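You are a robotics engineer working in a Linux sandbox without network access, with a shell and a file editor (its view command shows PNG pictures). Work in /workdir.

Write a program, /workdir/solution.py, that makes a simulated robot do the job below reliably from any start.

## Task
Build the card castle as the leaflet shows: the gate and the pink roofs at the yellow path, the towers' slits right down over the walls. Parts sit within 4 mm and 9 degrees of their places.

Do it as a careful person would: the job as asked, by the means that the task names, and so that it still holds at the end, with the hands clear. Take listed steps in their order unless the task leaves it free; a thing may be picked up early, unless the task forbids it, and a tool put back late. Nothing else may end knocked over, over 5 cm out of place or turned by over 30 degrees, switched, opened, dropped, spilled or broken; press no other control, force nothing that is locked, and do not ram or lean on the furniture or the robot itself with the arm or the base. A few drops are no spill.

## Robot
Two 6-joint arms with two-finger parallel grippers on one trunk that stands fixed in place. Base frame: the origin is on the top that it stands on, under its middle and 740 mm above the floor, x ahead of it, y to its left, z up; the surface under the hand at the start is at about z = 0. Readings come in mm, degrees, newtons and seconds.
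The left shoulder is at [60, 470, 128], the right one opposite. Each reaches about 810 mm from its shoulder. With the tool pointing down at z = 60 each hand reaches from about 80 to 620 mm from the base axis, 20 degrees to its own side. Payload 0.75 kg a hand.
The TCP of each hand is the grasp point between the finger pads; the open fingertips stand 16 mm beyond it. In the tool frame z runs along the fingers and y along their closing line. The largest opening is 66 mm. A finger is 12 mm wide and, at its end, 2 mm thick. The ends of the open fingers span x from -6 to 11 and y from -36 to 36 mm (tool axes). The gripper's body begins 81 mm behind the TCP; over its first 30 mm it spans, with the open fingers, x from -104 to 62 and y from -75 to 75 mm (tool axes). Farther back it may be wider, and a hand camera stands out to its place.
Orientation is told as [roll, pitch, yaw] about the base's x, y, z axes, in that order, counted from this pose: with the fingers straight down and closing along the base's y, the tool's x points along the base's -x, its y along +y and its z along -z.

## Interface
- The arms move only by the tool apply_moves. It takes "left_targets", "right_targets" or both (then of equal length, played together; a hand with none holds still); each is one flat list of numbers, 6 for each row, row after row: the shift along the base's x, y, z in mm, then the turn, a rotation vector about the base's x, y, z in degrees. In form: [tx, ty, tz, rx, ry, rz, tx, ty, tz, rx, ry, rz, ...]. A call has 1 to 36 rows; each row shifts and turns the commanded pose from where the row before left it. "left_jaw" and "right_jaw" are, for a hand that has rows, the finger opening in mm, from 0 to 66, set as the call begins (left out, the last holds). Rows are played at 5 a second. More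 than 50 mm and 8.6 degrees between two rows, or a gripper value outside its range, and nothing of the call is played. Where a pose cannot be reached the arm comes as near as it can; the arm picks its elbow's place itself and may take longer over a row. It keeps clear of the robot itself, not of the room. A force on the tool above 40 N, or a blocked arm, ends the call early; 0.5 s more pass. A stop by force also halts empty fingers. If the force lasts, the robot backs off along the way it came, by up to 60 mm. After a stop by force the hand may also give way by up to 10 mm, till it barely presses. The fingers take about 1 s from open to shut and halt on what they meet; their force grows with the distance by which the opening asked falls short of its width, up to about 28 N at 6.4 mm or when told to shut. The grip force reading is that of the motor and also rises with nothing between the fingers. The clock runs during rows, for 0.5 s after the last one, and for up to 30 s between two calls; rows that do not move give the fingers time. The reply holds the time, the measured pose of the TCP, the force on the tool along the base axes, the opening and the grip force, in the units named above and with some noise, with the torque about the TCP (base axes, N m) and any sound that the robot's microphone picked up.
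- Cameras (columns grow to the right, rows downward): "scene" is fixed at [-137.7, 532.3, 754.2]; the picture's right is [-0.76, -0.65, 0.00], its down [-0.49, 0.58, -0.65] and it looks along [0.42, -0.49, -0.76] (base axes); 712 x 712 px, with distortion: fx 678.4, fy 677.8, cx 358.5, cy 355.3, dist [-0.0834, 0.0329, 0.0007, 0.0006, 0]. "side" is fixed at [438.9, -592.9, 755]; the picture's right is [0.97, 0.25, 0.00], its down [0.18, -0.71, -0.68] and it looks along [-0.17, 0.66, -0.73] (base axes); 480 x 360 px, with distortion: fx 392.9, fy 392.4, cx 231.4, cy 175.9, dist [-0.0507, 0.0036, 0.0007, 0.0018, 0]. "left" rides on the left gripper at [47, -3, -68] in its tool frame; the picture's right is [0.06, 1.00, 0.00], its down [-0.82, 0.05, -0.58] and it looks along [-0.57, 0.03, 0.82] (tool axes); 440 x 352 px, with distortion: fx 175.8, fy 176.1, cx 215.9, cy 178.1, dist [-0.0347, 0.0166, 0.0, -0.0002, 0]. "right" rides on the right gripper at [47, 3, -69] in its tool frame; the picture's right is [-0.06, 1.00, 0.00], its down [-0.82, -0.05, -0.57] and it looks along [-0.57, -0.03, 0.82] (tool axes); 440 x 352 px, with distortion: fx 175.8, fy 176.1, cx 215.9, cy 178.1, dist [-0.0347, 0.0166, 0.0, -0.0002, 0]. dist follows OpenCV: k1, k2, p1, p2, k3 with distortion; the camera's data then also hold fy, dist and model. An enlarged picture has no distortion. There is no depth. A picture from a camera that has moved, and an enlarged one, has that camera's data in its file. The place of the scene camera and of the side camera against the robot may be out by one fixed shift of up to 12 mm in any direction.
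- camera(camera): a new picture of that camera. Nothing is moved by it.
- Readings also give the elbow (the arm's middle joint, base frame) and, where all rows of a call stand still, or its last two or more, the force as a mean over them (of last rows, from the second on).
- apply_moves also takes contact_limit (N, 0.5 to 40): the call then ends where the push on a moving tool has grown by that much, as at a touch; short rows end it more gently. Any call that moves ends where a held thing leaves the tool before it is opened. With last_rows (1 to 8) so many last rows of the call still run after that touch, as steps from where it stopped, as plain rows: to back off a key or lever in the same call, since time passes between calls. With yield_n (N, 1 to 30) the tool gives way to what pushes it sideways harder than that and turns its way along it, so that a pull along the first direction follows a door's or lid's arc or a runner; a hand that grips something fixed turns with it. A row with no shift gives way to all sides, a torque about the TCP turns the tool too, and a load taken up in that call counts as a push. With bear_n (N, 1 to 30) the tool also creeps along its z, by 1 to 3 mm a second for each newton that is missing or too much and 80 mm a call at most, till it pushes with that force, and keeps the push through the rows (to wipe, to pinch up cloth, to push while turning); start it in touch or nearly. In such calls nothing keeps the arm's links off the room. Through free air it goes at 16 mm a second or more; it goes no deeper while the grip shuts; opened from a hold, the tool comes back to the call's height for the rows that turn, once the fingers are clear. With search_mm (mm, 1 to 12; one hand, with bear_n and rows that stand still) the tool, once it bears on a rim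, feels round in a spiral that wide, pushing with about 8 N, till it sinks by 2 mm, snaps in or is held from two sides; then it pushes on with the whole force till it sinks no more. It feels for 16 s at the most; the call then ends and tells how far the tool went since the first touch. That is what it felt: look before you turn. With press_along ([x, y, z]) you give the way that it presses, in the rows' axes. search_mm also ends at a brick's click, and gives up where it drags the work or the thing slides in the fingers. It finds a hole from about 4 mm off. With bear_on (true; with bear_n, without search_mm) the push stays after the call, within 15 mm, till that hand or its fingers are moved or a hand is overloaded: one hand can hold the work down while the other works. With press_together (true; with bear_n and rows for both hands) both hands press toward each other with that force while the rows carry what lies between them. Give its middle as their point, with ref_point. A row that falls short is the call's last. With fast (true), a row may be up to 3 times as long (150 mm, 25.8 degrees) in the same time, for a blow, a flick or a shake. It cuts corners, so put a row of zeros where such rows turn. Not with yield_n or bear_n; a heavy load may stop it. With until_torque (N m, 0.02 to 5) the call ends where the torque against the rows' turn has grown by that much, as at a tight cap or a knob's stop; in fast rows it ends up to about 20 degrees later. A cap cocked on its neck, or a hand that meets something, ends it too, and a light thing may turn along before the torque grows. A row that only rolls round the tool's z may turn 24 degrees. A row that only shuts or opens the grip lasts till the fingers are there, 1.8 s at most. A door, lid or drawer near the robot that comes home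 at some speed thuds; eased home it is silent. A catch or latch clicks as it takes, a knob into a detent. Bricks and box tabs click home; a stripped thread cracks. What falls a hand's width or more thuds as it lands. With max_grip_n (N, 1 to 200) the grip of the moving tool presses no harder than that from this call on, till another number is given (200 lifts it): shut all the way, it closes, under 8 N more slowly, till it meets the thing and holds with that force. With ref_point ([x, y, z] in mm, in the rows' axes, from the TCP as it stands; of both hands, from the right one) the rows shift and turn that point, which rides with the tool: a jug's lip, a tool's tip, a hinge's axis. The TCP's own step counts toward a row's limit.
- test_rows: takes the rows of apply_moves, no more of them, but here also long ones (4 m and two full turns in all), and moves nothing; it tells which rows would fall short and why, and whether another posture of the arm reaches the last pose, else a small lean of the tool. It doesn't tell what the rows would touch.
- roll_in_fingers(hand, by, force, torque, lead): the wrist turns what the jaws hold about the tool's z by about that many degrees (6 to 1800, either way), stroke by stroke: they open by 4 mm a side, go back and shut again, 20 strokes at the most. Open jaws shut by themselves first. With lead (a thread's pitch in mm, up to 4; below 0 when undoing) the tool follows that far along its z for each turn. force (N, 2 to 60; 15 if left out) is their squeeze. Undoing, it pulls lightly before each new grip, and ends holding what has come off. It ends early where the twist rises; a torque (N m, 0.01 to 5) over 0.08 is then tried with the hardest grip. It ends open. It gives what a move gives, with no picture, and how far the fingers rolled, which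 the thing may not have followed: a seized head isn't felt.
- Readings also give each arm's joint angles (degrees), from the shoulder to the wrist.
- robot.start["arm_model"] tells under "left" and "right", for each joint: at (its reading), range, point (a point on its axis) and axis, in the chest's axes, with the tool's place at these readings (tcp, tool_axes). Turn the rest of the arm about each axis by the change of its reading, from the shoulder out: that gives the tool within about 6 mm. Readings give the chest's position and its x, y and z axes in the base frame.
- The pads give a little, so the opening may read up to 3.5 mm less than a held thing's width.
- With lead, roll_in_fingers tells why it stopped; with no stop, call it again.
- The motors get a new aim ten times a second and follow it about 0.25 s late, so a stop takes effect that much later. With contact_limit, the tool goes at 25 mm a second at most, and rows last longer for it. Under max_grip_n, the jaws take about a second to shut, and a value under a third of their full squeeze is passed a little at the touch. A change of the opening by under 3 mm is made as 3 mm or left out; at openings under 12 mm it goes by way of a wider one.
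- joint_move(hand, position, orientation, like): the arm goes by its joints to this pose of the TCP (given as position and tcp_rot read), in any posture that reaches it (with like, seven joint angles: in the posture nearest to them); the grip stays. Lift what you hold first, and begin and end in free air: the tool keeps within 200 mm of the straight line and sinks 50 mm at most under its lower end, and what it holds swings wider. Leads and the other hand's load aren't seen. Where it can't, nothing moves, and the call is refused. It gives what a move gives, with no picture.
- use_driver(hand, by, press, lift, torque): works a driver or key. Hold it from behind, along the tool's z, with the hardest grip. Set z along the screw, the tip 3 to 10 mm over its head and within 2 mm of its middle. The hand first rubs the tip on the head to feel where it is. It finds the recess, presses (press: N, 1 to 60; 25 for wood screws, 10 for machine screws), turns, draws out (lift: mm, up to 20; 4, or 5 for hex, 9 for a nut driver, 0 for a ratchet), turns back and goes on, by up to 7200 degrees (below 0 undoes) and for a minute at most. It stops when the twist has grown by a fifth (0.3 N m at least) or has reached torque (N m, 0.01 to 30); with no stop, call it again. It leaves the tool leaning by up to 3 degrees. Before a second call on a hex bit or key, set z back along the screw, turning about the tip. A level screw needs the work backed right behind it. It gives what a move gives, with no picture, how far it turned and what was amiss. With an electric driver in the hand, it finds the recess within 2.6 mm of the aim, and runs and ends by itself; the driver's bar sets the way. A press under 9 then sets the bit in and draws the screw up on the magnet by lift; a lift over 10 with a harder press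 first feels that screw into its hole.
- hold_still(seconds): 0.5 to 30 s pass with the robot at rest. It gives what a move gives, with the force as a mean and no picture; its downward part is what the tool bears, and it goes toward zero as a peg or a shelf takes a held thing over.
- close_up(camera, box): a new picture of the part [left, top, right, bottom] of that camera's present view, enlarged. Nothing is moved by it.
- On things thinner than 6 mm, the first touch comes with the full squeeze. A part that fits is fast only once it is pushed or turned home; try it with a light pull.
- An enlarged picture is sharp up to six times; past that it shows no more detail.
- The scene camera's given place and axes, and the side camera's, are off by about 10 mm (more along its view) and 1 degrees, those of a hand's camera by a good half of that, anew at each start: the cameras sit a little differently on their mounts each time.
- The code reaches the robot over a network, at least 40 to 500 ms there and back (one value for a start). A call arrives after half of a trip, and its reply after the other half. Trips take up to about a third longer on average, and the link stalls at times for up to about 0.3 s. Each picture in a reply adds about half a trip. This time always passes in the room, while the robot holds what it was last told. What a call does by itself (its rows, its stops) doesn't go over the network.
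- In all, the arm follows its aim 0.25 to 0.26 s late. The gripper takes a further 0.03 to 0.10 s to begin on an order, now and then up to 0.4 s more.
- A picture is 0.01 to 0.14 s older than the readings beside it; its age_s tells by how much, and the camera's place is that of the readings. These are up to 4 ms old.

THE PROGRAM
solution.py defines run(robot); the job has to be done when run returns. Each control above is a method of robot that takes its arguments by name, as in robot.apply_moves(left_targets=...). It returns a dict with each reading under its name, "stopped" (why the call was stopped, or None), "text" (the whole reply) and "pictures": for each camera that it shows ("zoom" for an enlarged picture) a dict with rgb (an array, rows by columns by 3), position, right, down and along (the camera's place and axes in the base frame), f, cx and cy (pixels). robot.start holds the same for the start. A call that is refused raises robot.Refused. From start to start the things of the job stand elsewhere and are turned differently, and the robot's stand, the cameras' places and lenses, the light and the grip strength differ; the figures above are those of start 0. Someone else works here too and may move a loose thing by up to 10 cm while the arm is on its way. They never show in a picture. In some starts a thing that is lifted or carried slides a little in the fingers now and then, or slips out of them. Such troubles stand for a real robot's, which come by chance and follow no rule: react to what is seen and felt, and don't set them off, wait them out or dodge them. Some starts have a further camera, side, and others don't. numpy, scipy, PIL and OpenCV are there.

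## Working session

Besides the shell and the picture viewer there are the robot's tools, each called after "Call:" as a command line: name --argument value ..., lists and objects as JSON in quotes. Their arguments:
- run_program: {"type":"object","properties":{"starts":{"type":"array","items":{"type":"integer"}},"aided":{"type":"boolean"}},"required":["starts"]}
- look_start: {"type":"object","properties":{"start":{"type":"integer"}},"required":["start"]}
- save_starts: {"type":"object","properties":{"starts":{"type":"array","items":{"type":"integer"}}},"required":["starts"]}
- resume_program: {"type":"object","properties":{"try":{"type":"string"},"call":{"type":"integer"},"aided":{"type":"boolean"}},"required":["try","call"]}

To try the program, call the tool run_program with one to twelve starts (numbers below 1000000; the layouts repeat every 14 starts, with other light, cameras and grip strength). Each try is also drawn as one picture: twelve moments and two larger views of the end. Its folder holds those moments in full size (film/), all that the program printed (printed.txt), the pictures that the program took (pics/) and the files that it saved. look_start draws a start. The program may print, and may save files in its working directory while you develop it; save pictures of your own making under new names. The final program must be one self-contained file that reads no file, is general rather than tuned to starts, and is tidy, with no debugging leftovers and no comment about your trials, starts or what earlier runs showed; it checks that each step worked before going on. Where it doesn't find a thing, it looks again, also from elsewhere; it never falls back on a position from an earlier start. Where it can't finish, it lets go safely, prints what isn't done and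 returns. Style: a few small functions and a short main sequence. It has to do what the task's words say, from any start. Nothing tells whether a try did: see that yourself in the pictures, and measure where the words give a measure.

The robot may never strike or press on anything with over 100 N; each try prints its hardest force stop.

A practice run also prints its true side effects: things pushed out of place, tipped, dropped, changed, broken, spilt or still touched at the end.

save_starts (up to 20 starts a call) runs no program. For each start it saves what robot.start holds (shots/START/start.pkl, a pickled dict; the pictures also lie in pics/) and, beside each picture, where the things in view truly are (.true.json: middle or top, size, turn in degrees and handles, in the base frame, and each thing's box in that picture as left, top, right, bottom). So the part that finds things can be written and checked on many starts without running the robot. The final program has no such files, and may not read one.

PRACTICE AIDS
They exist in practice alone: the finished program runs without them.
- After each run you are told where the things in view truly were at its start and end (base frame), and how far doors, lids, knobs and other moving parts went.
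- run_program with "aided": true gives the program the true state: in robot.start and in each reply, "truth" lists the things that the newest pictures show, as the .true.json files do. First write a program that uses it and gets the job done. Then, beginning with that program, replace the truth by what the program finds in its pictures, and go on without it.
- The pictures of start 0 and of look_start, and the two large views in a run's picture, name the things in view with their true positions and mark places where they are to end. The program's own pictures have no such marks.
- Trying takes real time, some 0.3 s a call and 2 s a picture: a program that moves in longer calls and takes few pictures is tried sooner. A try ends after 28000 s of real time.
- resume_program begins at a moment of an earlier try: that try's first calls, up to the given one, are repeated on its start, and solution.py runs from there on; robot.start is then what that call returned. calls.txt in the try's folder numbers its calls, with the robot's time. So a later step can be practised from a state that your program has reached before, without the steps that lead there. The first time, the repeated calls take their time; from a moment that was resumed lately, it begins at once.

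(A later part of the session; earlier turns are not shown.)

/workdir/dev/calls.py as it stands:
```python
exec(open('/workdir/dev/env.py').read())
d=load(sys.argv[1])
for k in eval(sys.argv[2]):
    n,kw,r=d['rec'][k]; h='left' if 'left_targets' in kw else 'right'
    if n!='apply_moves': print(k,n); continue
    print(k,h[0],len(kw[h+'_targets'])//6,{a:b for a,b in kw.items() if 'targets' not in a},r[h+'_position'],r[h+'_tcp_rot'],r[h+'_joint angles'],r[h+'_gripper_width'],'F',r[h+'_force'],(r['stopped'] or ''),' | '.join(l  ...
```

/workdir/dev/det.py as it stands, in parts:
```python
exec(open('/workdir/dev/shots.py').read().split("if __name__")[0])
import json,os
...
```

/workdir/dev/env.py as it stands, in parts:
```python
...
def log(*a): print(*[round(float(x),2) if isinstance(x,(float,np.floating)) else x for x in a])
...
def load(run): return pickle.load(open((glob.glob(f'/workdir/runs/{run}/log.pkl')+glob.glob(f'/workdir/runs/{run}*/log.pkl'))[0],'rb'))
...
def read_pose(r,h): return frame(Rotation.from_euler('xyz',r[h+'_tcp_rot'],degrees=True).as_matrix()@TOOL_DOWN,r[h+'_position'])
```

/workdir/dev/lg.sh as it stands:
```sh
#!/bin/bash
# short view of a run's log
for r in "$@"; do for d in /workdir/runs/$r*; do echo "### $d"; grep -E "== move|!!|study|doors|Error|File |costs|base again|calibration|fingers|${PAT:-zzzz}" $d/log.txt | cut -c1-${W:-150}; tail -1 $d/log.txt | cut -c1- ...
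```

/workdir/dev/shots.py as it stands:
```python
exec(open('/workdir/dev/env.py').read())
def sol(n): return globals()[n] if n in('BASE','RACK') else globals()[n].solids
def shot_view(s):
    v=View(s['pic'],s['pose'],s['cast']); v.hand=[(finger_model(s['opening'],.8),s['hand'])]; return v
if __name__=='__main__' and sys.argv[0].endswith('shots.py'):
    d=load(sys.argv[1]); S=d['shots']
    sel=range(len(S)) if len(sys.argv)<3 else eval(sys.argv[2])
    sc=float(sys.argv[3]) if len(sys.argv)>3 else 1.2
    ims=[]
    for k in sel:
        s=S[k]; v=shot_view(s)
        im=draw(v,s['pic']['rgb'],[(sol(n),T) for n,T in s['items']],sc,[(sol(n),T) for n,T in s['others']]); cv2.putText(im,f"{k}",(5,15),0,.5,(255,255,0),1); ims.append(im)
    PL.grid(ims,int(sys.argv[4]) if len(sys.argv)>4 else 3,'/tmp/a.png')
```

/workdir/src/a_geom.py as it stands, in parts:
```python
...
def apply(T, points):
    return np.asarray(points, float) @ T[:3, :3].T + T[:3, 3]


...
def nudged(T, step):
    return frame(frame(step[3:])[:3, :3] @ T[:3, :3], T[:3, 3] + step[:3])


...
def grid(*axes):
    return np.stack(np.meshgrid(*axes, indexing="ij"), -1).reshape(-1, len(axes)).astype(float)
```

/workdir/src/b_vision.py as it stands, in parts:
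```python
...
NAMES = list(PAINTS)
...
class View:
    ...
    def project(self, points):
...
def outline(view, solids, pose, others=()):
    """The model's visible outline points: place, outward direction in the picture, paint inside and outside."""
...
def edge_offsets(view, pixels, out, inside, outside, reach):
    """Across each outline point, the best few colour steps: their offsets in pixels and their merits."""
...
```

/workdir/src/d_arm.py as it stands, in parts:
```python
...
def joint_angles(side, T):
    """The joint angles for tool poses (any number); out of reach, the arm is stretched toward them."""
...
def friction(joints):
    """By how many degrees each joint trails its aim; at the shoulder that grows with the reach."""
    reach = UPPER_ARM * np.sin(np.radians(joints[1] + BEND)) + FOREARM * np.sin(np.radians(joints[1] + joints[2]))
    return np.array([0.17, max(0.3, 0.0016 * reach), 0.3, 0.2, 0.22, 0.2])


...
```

```bash
cd /workdir; W=140 dev/lg.sh 028_start5 | grep -v -E "costs|fingers|calibr|doors"; python3 dev/calls.py 028_start5 "[305,306]" | cut -c1-600; awk '$1>=688 && $1<=724' runs/028_start5/log.txt | grep -v built| cut -c1-130 | tail -12;  awk '$1>=880 && $1<=909' runs/028_start5/log.txt | cut -c1-130 | tail -8; awk '$1>=960 && $1<=992' runs/028_start5/log.txt | cut -c1-130 | tail -12
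```

```text
### /workdir/runs/028_start5
  228 study tower [194. 246.  53.] [  0.13  -0.98   1.11   1.67   0.78 157.07] 0.9 #0 #1 #2
  238 study tower [187. 337.  53.] [ 0.32 -1.59  1.48 -0.47 -0.18 -0.39] 0.96 #3 #4 #5
  249 study tower [ 221. -366.   23.] [-0.23 -0.46 -1.07 -0.71 -0.91  0.03] 0.73 #6 #7 #8
  259 study tower [321. -82.  23.] [-0.68  0.48  1.93 87.97 16.57  0.12] 0.76 #9 #10 #11
  299 == move gate [ 53. 256.  39.] 0 [101.  19.  12.] left 0.14 -30.0 122
  337 == move wall [ 98. 260.  40.] 3 [162.  86.  13.] left 0.04 -25.0 156
  367 == move wall [143. 264.  39.] 2 [231.  25.  12.] left 0.6 -5.0 188
  394 == move wall [  8. 251.  40.] 1 [170. -44.  13.] left 1.85 -35.0 221
  455 == move tower [194. 246.  53.] 6 [235. -40.  13.] left 0.01 -20.0 283
  489 !! TROUBLE out of reach 307
  554 base again [ 0.46  1.17 -1.58  0.26 -0.13  0.13] 0.89
  579 study tower [206. 220.  53.] [ 1.25 -2.29 -0.35  0.2   0.43 89.99] 0.93 #142 #143 #144
  583 == move tower [206. 220.  53.] 7 [227.  91.  11.] left 0.01 -20.0 375
  639 == move tower [187. 337.  53.] 6 [235. -40.  13.] left 0.02 -25.0 433
  695 == move tower [ 221. -366.   23.] 4 [97. 82. 13.] right 5.12 -50.0 490
  724 !! TROUBLE the tower has slipped 507
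  794 base again [ 0.71  1.06 -0.89  0.13  0.    0.09] 0.87
  810 study tower [ 311. -317.   49.] [-1.12  0.82  1.11 -0.01 -0.06  0.02] 0.86 #268 #269 #270
  813 == move tower [ 311. -317.   49.] 5 [106. -47.  13.] right 0.02 -25.0 576
  869 == move tower [321. -82.  23.] None [ 228. -347.   22.] right 18.49 -105.0 629
  895 study tower [ 262. -378.   23.] [-2.13  0.55  1.15  0.94 -1.16 -0.08] 0.79 #331 #332 #333
  895 == move tower [ 262. -378.   23.] 4 [97. 81. 13.] right 1.47 -40.0 659
  909 !! TROUBLE the tower has slipped 671
  961 base again [ 0.28  1.79 -0.85  0.2  -0.05 -0.27] 0.87
  976 study tower [ 267. -383.   49.] [-2.44  0.75  1.5   0.01 -0.08  0.96] 0.91 #357 #358 #359
  976 == move tower [ 267. -383.   49.] 4 [98. 83. 12.] right 0.77 -40.0 740
  992 !! TROUBLE the castle isn't where it was 757
 1040 base again [ 0.27  1.21 -1.05  0.06  0.01 -0.09] 0.88
 1056 study tower [ 232. -378.   49.] [-1.92  0.44  1.    0.07 -0.01 -0.56] 0.84 #388 #389 #390
 1056 == move tower [ 232. -378.   49.] 4 [98. 83. 12.] right 1.84 -40.0 825
 1070 !! TROUBLE the castle isn't where it was 841
 1085 refit tower [ 0.05 -0.02  0.02 -0.04 -0.08 -0.03] 0.73 [177] #401
305 l 36 {} [227.6, -40.2, 171.6] [-0.9, -19.8, -31.3] [76.7, 26.2, 0.0, 66.0, -13.8, 73.6, 47.5] 42.2 F [0.5, 1.7, -0.4]  
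306 l 36 {} [227.6, -40.3, 171.4] [-0.9, -19.7, -31.3] [76.7, 26.2, 0.0, 66.0, -13.8, 73.6, 47.5] 42.2 F [0.3, 1.4, -0.4]  left hand out of reach, approached as far as the arm can: row 23 (row 23: the arm would meet the robot's body; short by 1.0 mm and 7.0 degrees)
  693 refit wall [ 0.07 -0.28 -0.12  0.09  0.34 -0.29] 0.78 [185, 65, 72] #239 #240
  693 refit wall [-0.15  0.    0.08  0.01  0.09 -0.41] 0.71 [68, 43, 38] #241 #242
  693 refit wall [-0.04  0.41  0.01  0.36 -0.31  0.02] 0.71 [177, 92, 79] #243 #244
  693 refit gate [ 0.   -0.03 -0.11  0.11 -0.14 -0.2 ] 0.64 [149, 49, 67] #245 #246
  695 costs [(([ 221., -366.]), [(5.1), (6.3)]), (([321., -82.]), [30, 30])]
  695 == move tower [ 221. -366.   23.] 4 [97. 82. 13.] right 5.12 -50.0 490
  701 refit tower [ 0.07 -0.27 -0.86 -0.07  0.09 -0.01] 0.6 [173, 69, 171] #247
  705 refit tower [ 0.    0.34  0.21  0.09  0.01 -0.08] 0.56 [121, 121, 121] #248
  709 gripped 42.6 5.9 [ 0.02  0.02  0.49  0.12 -0.18  0.01]
  712 refit tower [ 1.17  0.43 -0.68 -0.   -0.03 -0.51] 0.48 [84] #249
  724 refit tower [ 1.17  0.43 -0.68 -0.   -0.03 -0.51] 0.48 [3, 2, 2] #250
  724 !! TROUBLE the tower has slipped 507
  895 costs [(([ 262., -378.]), [(1.5)])]
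  895 == move tower [ 262. -378.   23.] 4 [97. 81. 13.] right 1.47 -40.0 659
  897 refit tower [ 0.22  0.49 -1.07  0.47 -0.1   0.22] 0.6 [156, 158, 155] #334
  899 refit tower [-0.38 -0.02  0.11  0.21 -0.12  0.  ] 0.58 [162, 165, 161] #335
  902 gripped 42.9 6.2 [ 0.16  0.77  1.75 -0.12 -0.24  0.17]
  904 refit tower [ 1.07  1.18 -0.06 -1.46  0.88 -1.39] 0.44 [122] #336
  909 refit tower [ 1.07  1.18 -0.06 -1.46  0.88 -1.39] 0.44 [2, 3, 3] #337
  909 !! TROUBLE the tower has slipped 671
  981 refit tower [0.07 0.08 0.22 0.11 0.11 0.12] 0.97 [303, 303, 303] #361
  984 gripped 43.2 4.4 [ 0.    0.68  2.2   0.06 -0.1  -0.12]
  986 refit tower [ 0.42 -0.37 -0.38 -0.12 -0.23 -0.2 ] 0.85 [238] #362
  986 slits 48.61 1.99 0 1 0
  986 refit tower [ 0.02 -0.02  0.   -0.02 -0.02 -0.01] 0.85 [239] #363
  990 refit tower [-0.02 -0.1  -0.23 -0.2  -0.04 -0.05] 0.76 [210] #364
  990 slits 53.29 2.2 0 1 0
  990 refit tower [ 0.02 -0.01 -0.01 -0.01 -0.03 -0.02] 0.76 [211] #365
  991 base [ 0.14  0.58  0.05  0.    0.   -0.06] 0.86 6 #366
  992 refit wall [-0.47  0.42  0.38 -0.52 -0.3  -0.2 ] 0.95 [19] #367
  992 refit gate [-0.15  0.13  0.12 -0.08 -0.2   0.07] 0.91 [10] #368
  992 !! TROUBLE the castle isn't where it was 757
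```

```bash
cd /workdir; python3 dev/shots.py 028_start5 "[247,248,249,334,336,364,366,367,368]" 1.0; python3 dev/ins.py 028_start5 455 490; python3 dev/calls.py 028_start5 "list(range(298,308))" | cut -c1-200
```

```text
 455 == move tower [194. 246. 53.] 6 [235. -40. 13.] left 0.01 -20.0 283
 470 offset [0.01 0.78 0. ]
 489 !! TROUBLE out of reach 307
298 camera
299 close_up
300 l 36 {} [228.4, -38.9, 172.7] [-0.8, -19.8, -41.3] [75.5, 24.3, 0.0, 68.9, -11.0, 70.2, 36.3] 42.2 F [-2.0, 7.2, -2.4]  
301 l 36 {} [227.7, -39.2, 172.5] [-0.9, -19.8, -31.3] [76.7, 25.9, 0.0, 66.3, -13.9, 73.4, 47.5] 42.2 F [-1.3, 5.1, -1.2]  
302 l 18 {} [227.7, -39.5, 172.5] [-0.9, -19.8, -31.3] [76.7, 26.0, 0.0, 66.2, -13.9, 73.5, 47.5] 42.2 F [-1.7, 4.0, -0.4]  
303 l 36 {} [227.7, -40.0, 172.4] [-0.9, -19.8, -31.3] [76.7, 26.1, 0.0, 66.0, -13.8, 73.5, 47.5] 42.2 F [-0.2, 1.7, 0.1]  
304 l 23 {} [227.6, -40.2, 172.2] [-0.9, -19.8, -31.3] [76.7, 26.1, 0.0, 66.0, -13.8, 73.5, 47.5] 42.2 F [-0.8, 3.0, -0.1]  
305 l 36 {} [227.6, -40.2, 171.6] [-0.9, -19.8, -31.3] [76.7, 26.2, 0.0, 66.0, -13.8, 73.6, 47.5] 42.2 F [0.5, 1.7, -0.4]  
306 l 36 {} [227.6, -40.3, 171.4] [-0.9, -19.7, -31.3] [76.7, 26.2, 0.0, 66.0, -13.8, 73.6, 47.5] 42.2 F [0.3, 1.4, -0.4]  left hand out of reach, approached as far as the arm can: row 23 (row 23: the
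307 l 13 {} [202.3, 219.4, 144.9] [-0.7, -21.8, -35.8] [67.8, -22.9, 0.0, 131.8, -13.6, 52.8, 38.3] 42.2 F [1.5, -3.2, 1.5]  
```

View /tmp/a.png

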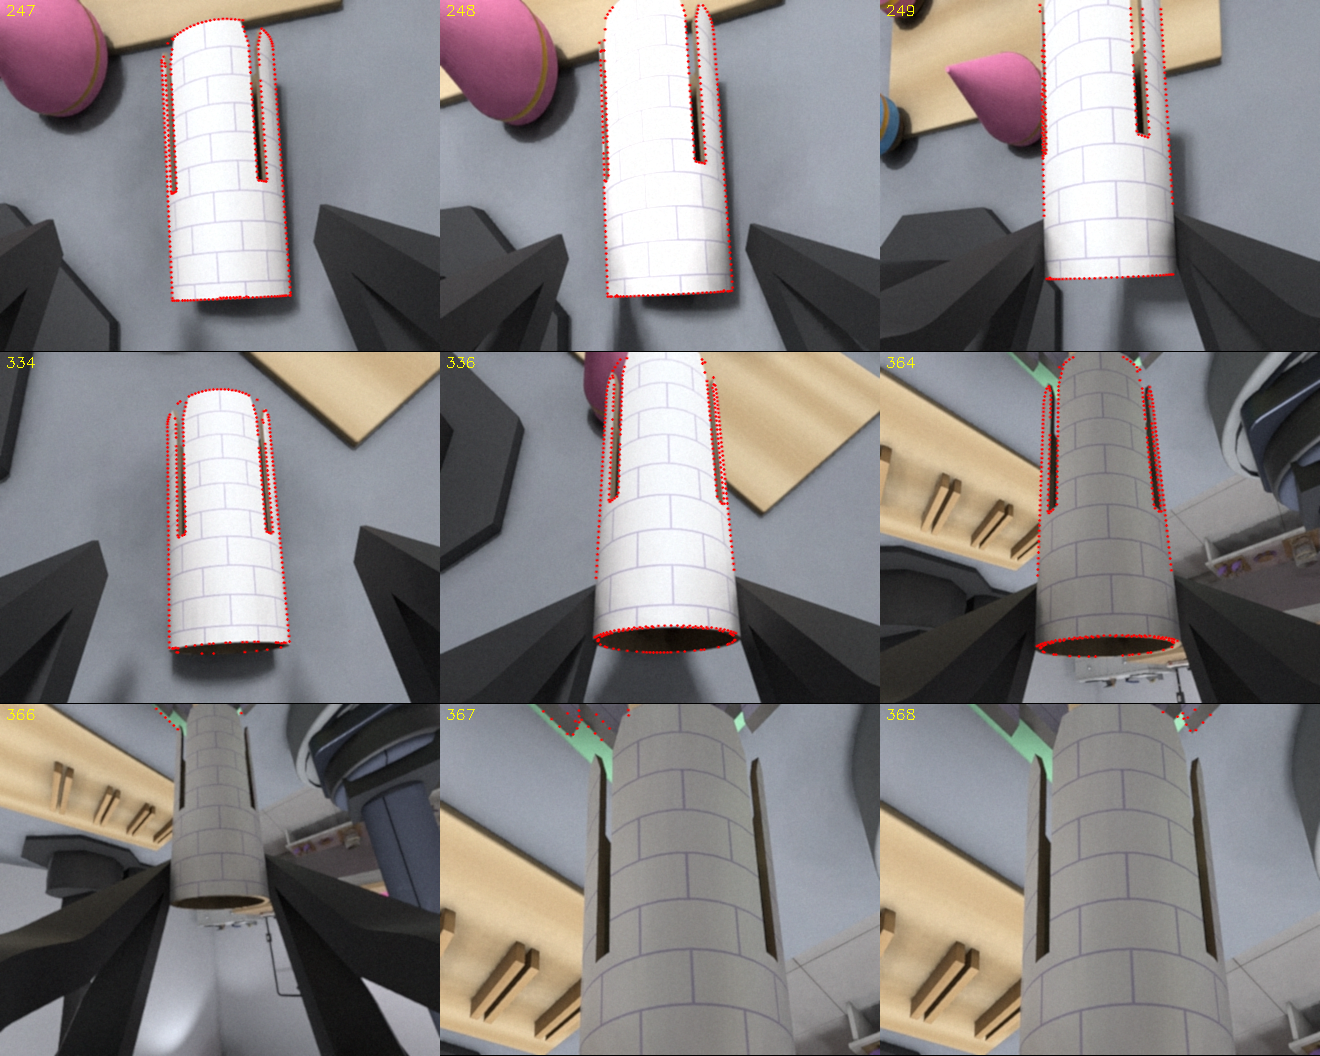

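```bash
cd /workdir; awk '($1>=205 && $1<=260) || ($1>=455 && $1<=489) || ($1>=560 && $1<=600)' runs/028_start5/log.txt | grep -E "slits|study|refit tower|found tower"| cut -c1-110 | head -50; W=140 dev/lg.sh 028_start7 | grep -v -E "fingers|calibr|doors" | awk '$1>640 || /study/'; awk '$1>=655 && $1<=671' runs/028_start7/log.txt | cut -c1-130 | tail -5
```

```text
  212 slits 24.63 15.68 99 -1 0
  212   found tower [ 221. -366.   24.] 90 0 0.79 440
  215 slits 38.0 36.29 24 -1 0
  216   found tower [321. -82.  21.] 90 0 0.84 494
  228 slits 15.81 15.81 52 1 0
  228 study tower [194. 246.  53.] [  0.13  -0.98   1.11   1.67   0.78 157.07] 0.9 #0 #1 #2
  237 slits 17.12 4.08 2 1 2
  238 study tower [187. 337.  53.] [ 0.32 -1.59  1.48 -0.47 -0.18 -0.39] 0.96 #3 #4 #5
  249 slits 57.71 48.76 0 1 0
  249 study tower [ 221. -366.   23.] [-0.23 -0.46 -1.07 -0.71 -0.91  0.03] 0.73 #6 #7 #8
  258 slits 80.56 41.44 29 1 0
  259 study tower [321. -82.  23.] [-0.68  0.48  1.93 87.97 16.57  0.12] 0.76 #9 #10 #11
  457 refit tower [-0.5   0.37 -1.47 -0.02  0.11  0.08] 0.83 [240, 240, 242] #120
  460 refit tower [ 0.28  0.21  0.63  0.02  0.14 -0.05] 0.83 [254, 254, 228] #121
  465 refit tower [-1.41  0.36  0.22  0.19 -0.29 -0.39] 0.82 [238] #122
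  465 slits 15.8 15.8 0 1 0
  465 refit tower [-0.02 -0.   -0.02  0.01  0.02 -0.01] 0.81 [237] #123
  468 refit tower [-0.02  0.23  0.12 -0.12  0.08  0.26] 0.74 [201] #124
  468 slits 15.16 15.16 90 1 0
  468 refit tower [-0.01  0.01  0.01  0.    0.01  0.02] 0.74 [200] #125
  579 slits 53.38 13.15 33 1 0
  579 study tower [206. 220.  53.] [ 1.25 -2.29 -0.35  0.2   0.43 89.99] 0.93 #142 #143 #144
  586 refit tower [-0.26 -0.01 -1.1  -0.08  0.23  0.37] 0.91 [288, 288, 288] #145
  589 refit tower [ 0.11  0.18  0.2  -0.   -0.01 -0.06] 0.91 [292, 291, 288] #146
  594 refit tower [-1.49  0.2   0.1   0.15 -0.16  0.15] 0.89 [268] #147
  594 slits 55.8 13.15 0 1 1
  594 refit tower [ 0.   -0.01  0.01 -0.05  0.02 -2.93] 0.89 [266] #148
  597 refit tower [-0.11  0.23  0.15  0.12  0.14 -0.05] 0.92 [249] #149
  597 slits 59.63 13.15 0 1 1
  598 refit tower [-0.01  0.   -0.01  0.01 -0.09 -2.92] 0.92 [247] #150
  225 study wall [ 239. -202.   40.] [-0.51 -1.32 -0.73  0.13  0.55 -0.12] 0.78 #0 #1 #2
  233 study tower [  30. -136.   54.] [-0.47  0.04 -0.29 -0.08 -0.1  -0.93] 0.75 #3 #4 #5
  241 study tower [ 38. 232.  55.] [ 0.55 -0.97  1.22 -0.08  0.09  0.16] 0.89 #6 #7 #8
  249 study tower [  94. -332.   48.] [ 0.33  0.23  1.27  0.11 -0.21 -0.41] 0.86 #9 #10 #11
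  256 study tower [-48. 273.  23.] [ 0.06 -0.42  0.18  0.2   0.15 -0.14] 0.74 #12 #13 #14
  652 costs [(([-48., 273.]), [30])]
  662 == move tower [-48. 273.  23.] None [ 99. 249.  28.] left 30.85 -135.0 537
  670 !! TROUBLE a tower isn't where it was 542
  708 base again [ 0.08  1.38 -0.62  0.07 -0.01 -0.35] 0.88
  729 study tower [-48. 276.  23.] [ 0.15 -0.08 -0.44 -0.42  0.14  0.03] 0.67 #382 #383 #384
  729 costs [(([-48., 276.]), [30])]
  740 == move tower [-48. 276.  23.] None [106. 258.  28.] left 34.09 -135.0 600
  765 study tower [ 58. 252.  29.] [ -2.19   6.17   0.98 -17.62  -4.11  -0.28] 0.75 #391 #392 #393
  766 costs [(([ 58., 252.]), [30])]
  779 == move tower [ 58. 252.  29.] None [107. 243.  28.] left 24.23 -120.0 629
  800 study tower [ 59. 246.  29.] [-0.55  0.12  1.31 -2.29  0.38 -0.06] 0.71 #400 #401 #402
  801 costs [(([ 59., 246.]), [30])]
  812 == move tower [ 59. 246.  29.] None [ 82. 291.  28.] left 26.03 -120.0 658
  832 study tower [ 66. 246.  30.] [-0.74 -0.22  1.42  0.46  2.49  0.35] 0.84 #409 #410 #411
  833 costs [(([ 66., 246.]), [30])]
  840 == move tower [ 66. 246.  30.] None [ 40. 262.  28.] left 23.14 -105.0 688
  859 study tower [ 65. 222.  29.] [-1.06  0.36  0.49 -0.63 -0.38  0.19] 0.74 #418 #419 #420
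  860 costs [(([ 65., 222.]), [30])]
  869 == move tower [ 65. 222.  29.] None [122. 298.  28.] left 32.08 -105.0 716
  889 study tower [ 84. 270.  29.] [-0.42 -0.06  1.04 -2.54 -1.43 -0.05] 0.77 #427 #428 #429
  890 costs [(([ 84., 270.]), [30])]
  895 == move blue roof [166. 227.  40.] None [210. 402.   0.] left 3.29 -15.0 746
  914 study blue roof [210. 401.  34.] [-0.05 -1.46  1.92 -0.41  0.14 -1.92] 0.87 #434 #435 #436
  914 costs [(([ 84., 270.]), [30])]
  921 == move pink roof [171. 325.  39.] None [204. 270.   6.] left 2.34 -20.0 776
  937 study pink roof [203. 270.  40.] [-1.46  0.08  1.35 -0.43  0.72  0.72] 0.79 #441 #442 #443
  937 costs [(([ 84., 270.]), [30])]
  943 == move pink roof [203. 270.  40.] None [216. 258.   6.] left 3.07 -20.0 804
  962 study pink roof [216. 258.  40.] [-0.41 -0.96  1.72 -0.94  0.86 -4.99] 0.8 #448 #449 #450
  962 costs [(([ 84., 270.]), [30])]
  967 == move pink roof [216. 258.  40.] None [204. 282.   6.] left 2.95 -20.0 832
  985 study pink roof [203. 280.  40.] [-1.15 -1.47  1.7   0.23  0.96 -4.65] 0.77 #455 #456 #457
  985 costs [(([ 84., 270.]), [30])]
  990 == move pink roof [203. 280.  40.] None [198. 276.   6.] left 2.26 -20.0 861
 1009 study pink roof [197. 276.  40.] [-1.16  0.07  1.65  0.14  0.87  2.1 ] 0.79 #462 #463 #464
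 1009 costs [(([ 84., 270.]), [30])]
 1014 == move pink roof [197. 276.  40.] None [198. 276.   6.] left 2.16 -20.0 892
 1035 study pink roof [199. 276.  40.] [ 0.04 -0.06  1.94  0.09  0.94 -3.46] 0.79 #469 #470 #471
 1035 costs [(([ 84., 270.]), [30])]
 1035 !! TROUBLE no tower can be taken 923
 1065 base again [-0.2   1.45 -0.89  0.14 -0.11 -0.2 ] 0.9
 1071 costs [(([ 84., 270.]), [30])]
 1071 !! TROUBLE no tower can be taken 974
 1071 !! TROUBLE no tower can be taken 974
  662 == move tower [-48. 273.  23.] None [ 99. 249.  28.] left 30.85 -135.0 537
  667 refit tower [-0.41  2.69 -0.05 -5.94  0.66  0.03] 0.73 [151, 124, 120] #363
  670 refit tower [ 0.03 -0.04  0.12 -0.63  0.02  0.  ] 0.46 [113, 26, 119] #364
  670 !! TROUBLE a tower isn't where it was 542
```

```bash
cd /workdir; cat > dev/pts.py <<'E'
# which outline points are found: run shots
exec(open('/workdir/dev/shots.py').read())
ims=[]
for spec in sys.argv[1:]:
    run,ks=spec.split(':'); d=load(run)
    for k in eval(ks):
        s=d['shots'][k]; v=shot_view(s); n,T=s['items'][0]; oth=[(sol(n),T) for n,T in s['others']]
        P,out,i,o=outline(v,sol(n),T,oth); px=v.project(apply(T,P)); off,m=edge_offsets(v,px,out,i,o,3)
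        good=((np.abs(off)<1.2)&(m>.15)).any(1); sc=1.5
        im=cv2.resize(s['pic']['rgb'],None,fx=sc,fy=sc,interpolation=cv2.INTER_CUBIC)
        for u,g in zip((px+.5)*sc-.5,good): cv2.circle(im,(int(u[0]),int(u[1])),1,(0,200,0) if g else (255,0,0),-1)
        cv2.putText(im,f"{k} {good.mean():.2f}",(5,15),0,.5,(255,255,0),1); ims.append(im)
        print(k,{(NAMES[a],NAMES[b] if b>=0 else '-'):(int(good[(i==a)&(o==b)].sum()),int(((i==a)&(o==b)).sum())) for a,b in set(zip(i,o))})
PL.grid(ims,2,'/tmp/a.png')
E
python3 dev/pts.py "028_start5:[249,336,0,1,2]" "028_start7:[364]"
```

```text
249 {('white', '-'): (73, 79), ('hole', 'pink'): (0, 11), ('hole', '-'): (0, 13), ('hole', 'white'): (10, 67), ('wood', 'white'): (0, 1), ('hole', 'yellow'): (0, 5)}
336 {('white', 'pink'): (10, 10), ('white', '-'): (50, 73), ('hole', 'pink'): (0, 4), ('hole', '-'): (23, 26), ('hole', 'wood'): (11, 20), ('hole', 'white'): (21, 121), ('white', 'yellow'): (1, 1), ('wood', 'white'): (6, 32)}
0 {('wood', 'white'): (36, 36), ('white', '-'): (86, 88), ('white', 'rim'): (0, 1), ('hole', '-'): (0, 2), ('white', 'wood'): (6, 6), ('hole', 'wood'): (80, 80), ('white', 'lilac'): (36, 36), ('wood', 'lilac'): (3, 4), ('hole', 'white'): (31, 57)}
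1 {('white', '-'): (50, 53), ('hole', 'wood'): (86, 86), ('white', 'green'): (7, 7), ('hole', 'white'): (17, 20), ('wood', 'green'): (2, 2), ('wood', 'white'): (36, 36)}
2 {('white', '-'): (67, 74), ('hole', '-'): (3, 6), ('white', 'wood'): (1, 3), ('hole', 'wood'): (82, 82), ('wood', '-'): (3, 4), ('wood', 'rim'): (1, 1), ('white', 'green'): (2, 2), ('white', 'lilac'): (19, 21), ('hole', 'white'): (63, 87), ('wood', 'green'): (0, 1), ('wood', 'white'): (35, 36)}
364 {('white', '-'): (54, 89), ('hole', 'wood'): (37, 98), ('wood', '-'): (4, 6), ('wood', 'hole'): (0, 6), ('hole', 'white'): (4, 40), ('wood', 'white'): (18, 18)}
```

View /tmp/a.png

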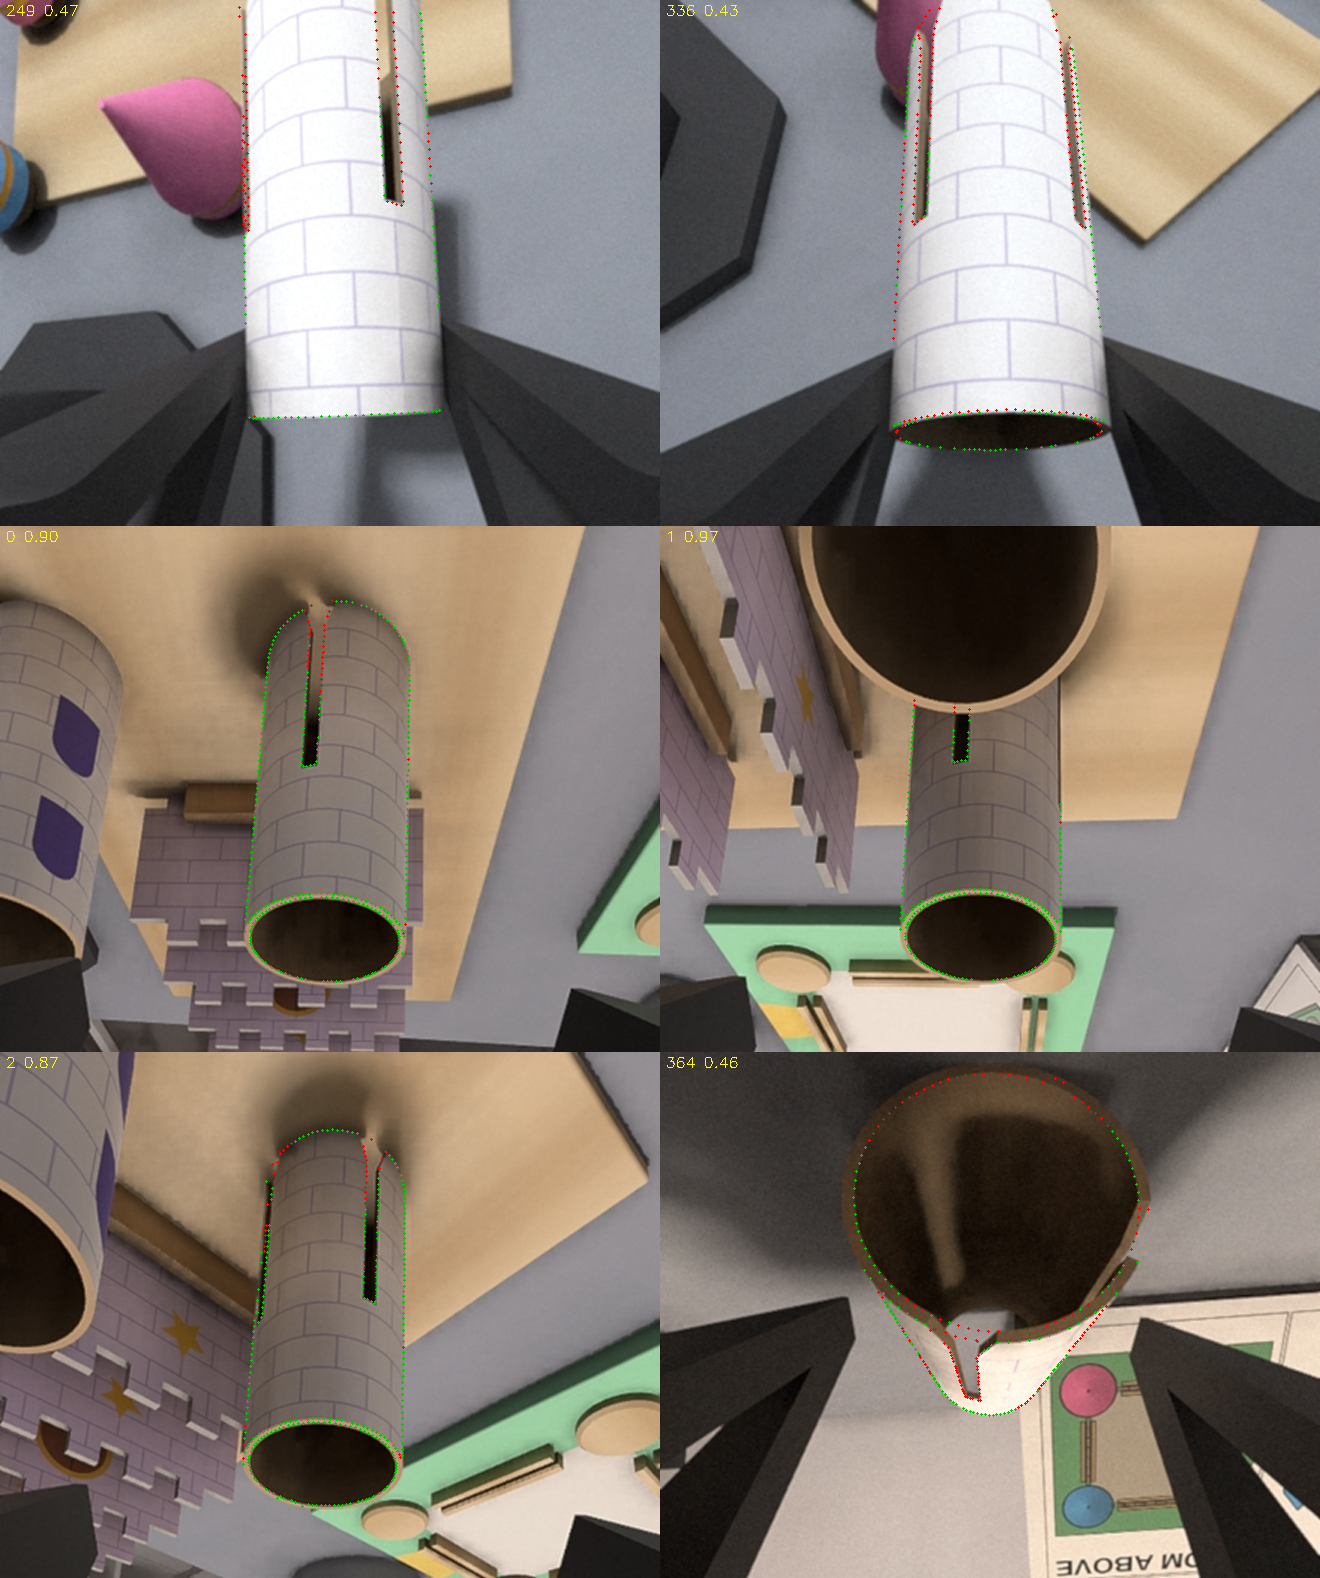

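```bash
cd /workdir; (python3 dev/ins.py 028_start3 318 345; python3 dev/ins.py 028_start3 390 400;  python3 dev/ins.py 028_start4 440 452; python3 dev/ins.py 028_start5 405 421; python3 dev/ins.py 028_start7 392 405; python3 dev/ins.py 028_start1 570 612) | cut -c1-150; python3 - <<'E'
exec(open('/workdir/dev/env.py').read())
d=load('028_start3')
# readings round the first failed wall entry
import re
L=open('/workdir/runs/028_start3/log.txt').read().split('\n')
print([l for l in L if '== move' in l][:3])
E
```

```text
 318 offset [0. 0. 0.]
320 12 [-0.64 2.51 2.65 0.32 -0. -0.34] 32.4 #42 0.95 | 204,36,53 y-2 t0 | 
322 8 [-1.42 3.84 -0.64 1.06 0.33 -0.52] 32.4 #44 0.98 | 204,35,52 y-1 t1 | 
324 5 [-0.63 4.11 -3.31 1.26 -0.06 0.01] 32.6 #46 0.97 | 204,35,52 y-2 t1 | 
326 5 [-0.61 4.14 -3.14 1.31 -0.07 -0.02] 32.6 #48 0.96 | 204,35,52 y-2 t1 | 
327 5 [-0.61 4.14 -3.11 1.41 -0.12 -0.02] 32.6 #50 0.97 | 204,35,52 y-2 t1 | 
 333 offset [0. 0. 0.]
337 12 [-0.42 0.66 0.68 0.02 -0.01 0.08] 32.6 #55 0.95 | 203,38,55 y-2 t0 | 
338 8 [-1.63 3.03 -1.73 0.77 0.31 -0.08] 32.6 #57 0.94 | 204,36,54 y-2 t1 | 
340 5 [ 0.13 0.42 -0.66 0.22 -0.11 -0.13] 32.6 #59 0.9 | 203,38,49 y-2 t1 | 
342 2 [-1.74 1.9 1.1 -0.94 1.21 -0.71] 32.6 #61 0.8 | 204,37,45 y-2 t3 | 
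343 0 [-0.9 -0.26 -0.52 -1.64 0.14 -0.13] 32.6 #63 0.93 | 204,38,44 y-2 t2 | 
 390 offset [0. 0. 0.]
392 12 [-1.58 4.03 3.78 2.23 -0.01 -0.22] 32.8 #103 0.98 | 201,-94,52 y-2 t3 | 
393 8 [-1.42 6.2 -0.15 2.38 0.17 -0.01] 32.6 #105 0.97 | 200,-96,52 y-2 t3 | 
394 5 [-1.35 6.23 -2.95 2.19 -0.03 0.01] 32.8 #107 0.98 | 200,-96,52 y-2 t2 | 
396 2 [-1.5 6.22 -5.9 3.49 -0.07 -0.11] 32.8 #109 0.98 | 200,-96,52 y-2 t4 | 
397 2 [-1.42 6.25 -5.96 3.4 -0.1 -0.06] 32.8 #111 0.99 | 200,-96,52 y-2 t3 | 
399 2 [-1.4 6.32 -5.95 3.36 -0.11 0.04] 32.8 #113 0.98 | 200,-96,52 y-2 t3 | 
 445 offset [0. 0. 0.]
447 12 [ 0.57 0.07 0.17 -0.31 0.18 0.46] 32.5 #47 0.87 | 180,104,56 y0 t0 | 
448 8 [ 0.99 2.01 -0.29 0.14 -0.01 0.31] 32.5 #49 0.94 | 180,102,52 y1 t0 | 
449 5 [ 0.89 2.05 -2.99 -1.01 -0. 0.17] 32.5 #51 0.96 | 180,102,52 y1 t1 | 
450 2 [ 0.48 7.26 -5.9 1.45 0.19 -0.03] 32.5 #53 0.49 | 180,100,52 y1 t4 | 
 410 offset [0. 0. 0.]
412 12 [-0.73 -0.27 1.07 -0.14 0.08 -0.08] 32.6 #84 0.97 | 170,-44,55 y3 t0 | 
413 8 [ 0.86 3.58 -1.75 0.78 0.03 0.52] 32.6 #86 0.94 | 169,-47,54 y3 t1 | 
415 5 [-0.19 3.04 -2.88 0.49 -0.18 0.03] 32.6 #88 0.92 | 170,-47,52 y3 t0 | 
416 2 [-0.42 3.33 -5.81 -0.51 -0.27 -0.4 ] 32.6 #90 0.93 | 170,-48,52 y4 t1 | 
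418 2 [-0.64 3.3 -5.82 0.31 -0.17 -0.31] 32.6 #92 0.9 | 170,-47,52 y4 t0 | 
420 2 [-0.82 3.32 -5.77 1.95 -0.11 -0.09] 32.6 #94 0.91 | 170,-47,52 y3 t2 | 
 394 offset [0. 0. 0.]
396 12 [-0.98 -1.34 0.82 -1.53 0.2 0.04] 32.4 #91 0.9 | 206,94,55 y-10 t1 | 
398 8 [-1.68 -4.91 -3.26 -2.39 0.26 -0.06] 32.4 #93 0.91 | 206,97,55 y-11 t2 | 
399 8 [-1.04 -1.86 -0.05 -1.73 0.07 -0.06] 32.4 #95 0.91 | 206,94,52 y-11 t1 | 
400 5 [-1.09 -2.09 -2.74 -1.23 0.26 -0.11] 32.4 #97 0.92 | 206,94,52 y-11 t1 | 
402 2 [-1.05 -2.28 -5.66 0.42 -0.21 -0.06] 32.4 #99 0.88 | 206,95,52 y-11 t1 | 
403 2 [-1.06 -2.46 -5.58 0.46 -0.3 0.02] 32.4 #101 0.91 | 206,96,52 y-11 t1 | 
404 2 [-1.07 -2.5 -5.57 -0.54 -0.13 0.1 ] 32.4 #103 0.9 | 206,95,52 y-11 t0 | 
570 27 [ 0.67 1.04 1.09 1.63 1.02 -1.44] 42.6 #196 0.73 | 147,63,86 y-89 t3 | 213,60,44 y-1 t0 | 147,-3,44 y-92 t2
572 18 [-0.49 2.17 0.43 1.95 1.13 -1.63] 42.6 #198 0.86 | 148,62,78 y-89 t2 | 213,60,44 y-1 t0 | 146,-3,44 y-92 t2
575 9 [ 0.86 0.34 0.47 1.33 0.34 -2.25] 42.6 #200 0.85 | 148,63,69 y-88 t2 | 213,61,44 y-2 t1 | 146,-3,44 y-92 t2
576 5 [ 0.76 -0.6 0.73 0.85 -0.27 -1.45] 42.6 #202 0.95 | 148,64,65 y-89 t2 | 213,61,44 y-2 t1 | 146,-3,44 y-92 t2
578 2 [ 0.7 -0.62 -1.78 0.12 -0.94 -1.92] 42.6 #204 0.93 | 149,63,65 y-88 t2 | 213,61,44 y-2 t1 | 147,-3,44 y-92 t3
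580 0 [ 0.49 0.57 -3.78 0.17 -1.14 -0.89] 42.6 #206 0.92 | 149,62,64 y-88 t2 | 213,61,44 y-2 t0 | 147,-3,44 y-92 t4
582 0 [ 0.34 1.04 -3.77 0.16 -1.33 -0.6 ] 42.6 #208 0.73 | 149,62,65 y-88 t2 | 213,61,44 y-2 t0 | 147,-3,44 y-92 t4
584 0 [-0.18 1.06 -2.76 0.29 -0.34 0.29] 42.2 #210 0.62 | 149,62,64 y-88 t2 | 213,61,44 y-2 t0 | 147,-3,44 y-92 t3
 592 == move tower [ 303. -312. 46.] 5 [139. -69. 13.] right 10.11 -60.0 460
 611 !! TROUBLE the castle isn't where it was 481
['  247 == move gate [ 51. 219.  39.] 0 [144. -24.  12.] left 0.16 -25.0 120', '  294 == move wall [141. 215.  39.] 3 [209.  37.  11.] left 0.01 -20.0 162', '  347 == move wall [ 96. 217.  39.] 2 [271. -31.  12.] left 0.24 -15.0 214']
```

```bash
cd /workdir; cat > dev/fr.py <<'E'
exec(open('/workdir/dev/env.py').read())
def series(d,h):
    side=1 if h=='left' else -1; told=read_pose(d['start'],h); out=[]
    for k,(n,kw,r) in enumerate(d['rec']):
        if n=='apply_moves' and h+'_targets' in kw:
            way=[joint_angles(side,told)]
            for row in np.reshape(kw[h+'_targets'],(-1,6)): told=nudged(told,row); way.append(joint_angles(side,told))
            rd=read_pose(r,h)
            if r['stopped'] or 'out of reach' in r['text']: told=rd; out.append(None); continue
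            out.append((k,np.array(way),joint_angles(side,rd),rd,told))
    return out
if __name__=='__main__' and sys.argv[0].endswith('fr.py'):
    d=load(sys.argv[1]); S=[s for s in series(d,sys.argv[2]) if s]; a,b=int(sys.argv[3]),int(sys.argv[4])
    for p,s in zip(S,S[1:]):
        if a<=s[0]<=b: print(s[0],len(s[1])-1,'dq',s[2]-p[2],'slack',s[1][-1]-s[2],s[3][:3,3].round(1))
    print(s[2],friction(s[2]))
E
python3 dev/fr.py 028_start3 left 172 200 | cut -c1-150
```

```text
172 4 dq [ 0.05 -2.8  -3.1   0.38  5.75 -1.6 ] slack [-0.03 -0.82 -1.26  0.24  0.29 -0.53] [136.6 223.  126.4]
174 25 dq [ -7.51  17.39 -17.79   5.24 -31.45 -97.19] slack [-0.04  0.1  -0.49 -0.25 -0.04  0.31] [206.2  43.4 104.5]
178 4 dq [-0.53  1.81 -1.64  2.74  2.51 -2.06] slack [-0.07 -0.05 -1.16  0.2   0.3  -0.19] [207.6  45.3  96.2]
179 1 dq [-0.06  0.05 -0.26  0.05  0.2  -0.11] slack [-0.02 -1.38 -0.97  0.19  0.1  -0.18] [207.5  44.5  97.1]
181 2 dq [-0.08 -0.41  0.93  0.02 -1.48 -0.11] slack [ 0.04 -1.07 -0.81 -0.3   0.37  0.56] [207.5  44.4  96.3]
183 4 dq [ 0.07  0.09  0.04 -0.24 -0.02  0.82] slack [-0.06  0.33 -0.52  0.04  0.38  0.09] [207.4  44.5  95.5]
185 3 dq [-0.03  0.45 -0.07  0.1   0.02 -0.34] slack [-0.04  0.28 -0.39  0.21  0.36 -0.07] [207.4  44.5  92.3]
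187 2 dq [-0.13 -0.02  0.05  0.36 -0.08 -0.45] slack [ 0.08 -0.31 -0.36  0.02  0.43  0.16] [207.3  44.6  92.1]
189 6 dq [-0.12 -0.74 -1.54  0.73  2.85 -0.75] slack [ 0.19 -1.42 -1.38 -0.14  0.56  0.17] [207.   45.6 103.9]
191 11 dq [-0.32  0.31 -2.08  1.11  2.47 -0.86] slack [-0.04 -0.08 -0.27 -0.1   0.1   0.07] [207.7  43.5 110.9]
195 4 dq [-0.04  0.71  2.09 -0.05 -2.19  0.1 ] slack [-0.06  0.13 -0.74  0.03  0.35 -0.34] [206.3  47.3  95.2]
196 1 dq [ 0.03  0.29  0.03  0.43  0.16 -0.58] slack [ 0.04  0.05 -1.37 -0.13  0.63 -0.02] [207.2  48.7  92.5]
197 2 dq [-0.02  0.06 -0.57 -0.33  0.56  0.12] slack [ 0.02 -0.61 -1.3  -0.19  0.15  0.26] [206.5  47.1  94.9]
198 1 dq [-0.02 -0.06  0.01 -0.03 -0.28  0.29] slack [ 0.11 -1.17 -0.74 -0.17 -0.04  0.17] [206.7  46.2  95.5]
200 3 dq [ 0.05 -0.01  0.43 -0.1  -1.31  0.15] slack [-0.03 -0.39 -0.75 -0.1   0.39 -0.09] [207.9  44.4  94.2]
[-19.74  -5.38  90.18 -27.24 101.74 100.39] [0.17 0.53 0.3  0.2  0.22 0.2 ]
```

```bash
cd /workdir; awk '$1>=312 && $1<=345' runs/028_start3/log.txt | grep -E "base|insert" | cut -c1-110;  awk '$1>=385 && $1<=394' runs/028_start3/log.txt | grep -E "base|insert" | cut -c1-110; awk '$1>=405 && $1<=414' runs/028_start5/log.txt | grep -E "base|insert" | cut -c1-110; python3 dev/fr.py 028_start5 left 232 246 | cut -c1-150
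```

```text
  317 base [ 2.21  2.44  0.79  0.2  -0.14  0.01] 0.88 330 #40
  320 base [-0.05  0.07  0.36 -0.06 -0.08 -0.09] 0.86 296 #41
  320   insert 12 [-0.64  2.51  2.65  0.32 -0.   -0.34] 32.4
  321 base [ 0.1   0.13 -0.07  0.01 -0.04  0.05] 0.85 285 #43
  322   insert 8 [-1.42  3.84 -0.64  1.06  0.33 -0.52] 32.4
  324 base [ 0.01  0.1   0.15  0.01 -0.05 -0.02] 0.85 286 #45
  324   insert 5 [-0.63  4.11 -3.31  1.26 -0.06  0.01] 32.6
  326 base [ 0.25 -0.23  0.06 -0.   -0.05  0.01] 0.89 290 #47
  326   insert 5 [-0.61  4.14 -3.14  1.31 -0.07 -0.02] 32.6
  327 base [-0.43  0.    0.13  0.   -0.03  0.01] 0.91 290 #49
  327   insert 5 [-0.61  4.14 -3.11  1.41 -0.12 -0.02] 32.6
  333 base [ 0.01  0.03 -0.64  0.06 -0.01  0.07] 0.91 360 #53
  336 base [ 0.24 -0.24  0.54 -0.06 -0.04 -0.06] 0.88 311 #54
  337   insert 12 [-0.42  0.66  0.68  0.02 -0.01  0.08] 32.6
  338 base [ 0.14  0.65 -0.28  0.03 -0.    0.  ] 0.87 309 #56
  338   insert 8 [-1.63  3.03 -1.73  0.77  0.31 -0.08] 32.6
  340 base [-0.24 -0.32  0.12 -0.03 -0.01  0.02] 0.93 297 #58
  340   insert 5 [ 0.13  0.42 -0.66  0.22 -0.11 -0.13] 32.6
  342 base [-0.02 -0.09  0.03  0.03  0.01 -0.02] 0.92 295 #60
  342   insert 2 [-1.74  1.9   1.1  -0.94  1.21 -0.71] 32.6
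  343 base [ 0.09 -0.    0.15 -0.05  0.03  0.  ] 0.92 292 #62
  343   insert 0 [-0.9  -0.26 -0.52 -1.64  0.14 -0.13] 32.6
  389 base [ 3.36  2.39 -0.23  0.04 -0.07 -0.05] 0.94 161 #101
  392 base [ 0.4  -0.15  0.44  0.04 -0.04 -0.02] 0.77 106 #102
  392   insert 12 [-1.58  4.03  3.78  2.23 -0.01 -0.22] 32.8
  393 base [-0.15  0.1   0.07  0.05 -0.02  0.01] 0.81 117 #104
  393   insert 8 [-1.42  6.2  -0.15  2.38  0.17 -0.01] 32.6
  394 base [ 0.09  0.16  0.02  0.05 -0.03  0.03] 0.8 115 #106
  394   insert 5 [-1.35  6.23 -2.95  2.19 -0.03  0.01] 32.8
  409 base [ 0.56  1.   -0.6   0.06 -0.    0.29] 0.93 152 #82
  412 base [ 0.41  0.04  0.27  0.03 -0.03  0.01] 0.73 95 #83
  412   insert 12 [-0.73 -0.27  1.07 -0.14  0.08 -0.08] 32.6
  413 base [-0.23  0.28 -0.09  0.04 -0.02 -0.01] 0.74 107 #85
  413   insert 8 [ 0.86  3.58 -1.75  0.78  0.03  0.52] 32.6
232 4 dq [ 0.04 -4.02 -3.23  1.55  5.68 -4.78] slack [-0.4  -0.63 -1.05 -0.1   0.21 -0.5 ] [ 17.2 230.2 124.9]
234 23 dq [ -0.35  31.21 -34.24  17.44 -43.17 -88.84] slack [-0.09  0.02 -0.12 -0.29 -0.82 -0.11] [184.9 -38.1 109.7]
238 3 dq [ 0.24  0.87  1.79 -0.86 -3.3   0.89] slack [ 0.09  0.04 -0.51 -0.06 -0.1  -0.12] [188.9 -36.7  96.2]
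239 1 dq [ 0.35 -0.02  0.05 -0.29  0.51  0.62] slack [-0.08 -0.85 -1.16  0.65  0.11 -0.84] [190.6 -34.7  95.3]
240 2 dq [-0.16 -0.03 -0.35  1.18  0.34 -1.08] slack [-0.26 -1.05 -1.25  0.18 -0.02 -0.4 ] [190.7 -35.2  96.7]
241 1 dq [-0.04  0.01 -0.14 -0.09 -0.06  0.03] slack [-0.23 -1.15 -1.2  -0.2  -0.4   0.02] [190.6 -36.2  97.7]
243 3 dq [-0.12  0.36 -0.02 -1.56 -0.78  1.83] slack [-0.11 -0.1  -0.33  0.62 -0.24 -0.94] [188.9 -39.3  96.7]
245 4 dq [ 0.04  0.13  0.26  0.4  -0.54 -0.74] slack [ 0.03  0.09  0.01  0.81 -0.18 -0.89] [190.3 -38.8  94.6]
[-20.65  -3.65  89.12 -26.7  100.57  98.11] [0.17 0.54 0.3  0.2  0.22 0.2 ]
```

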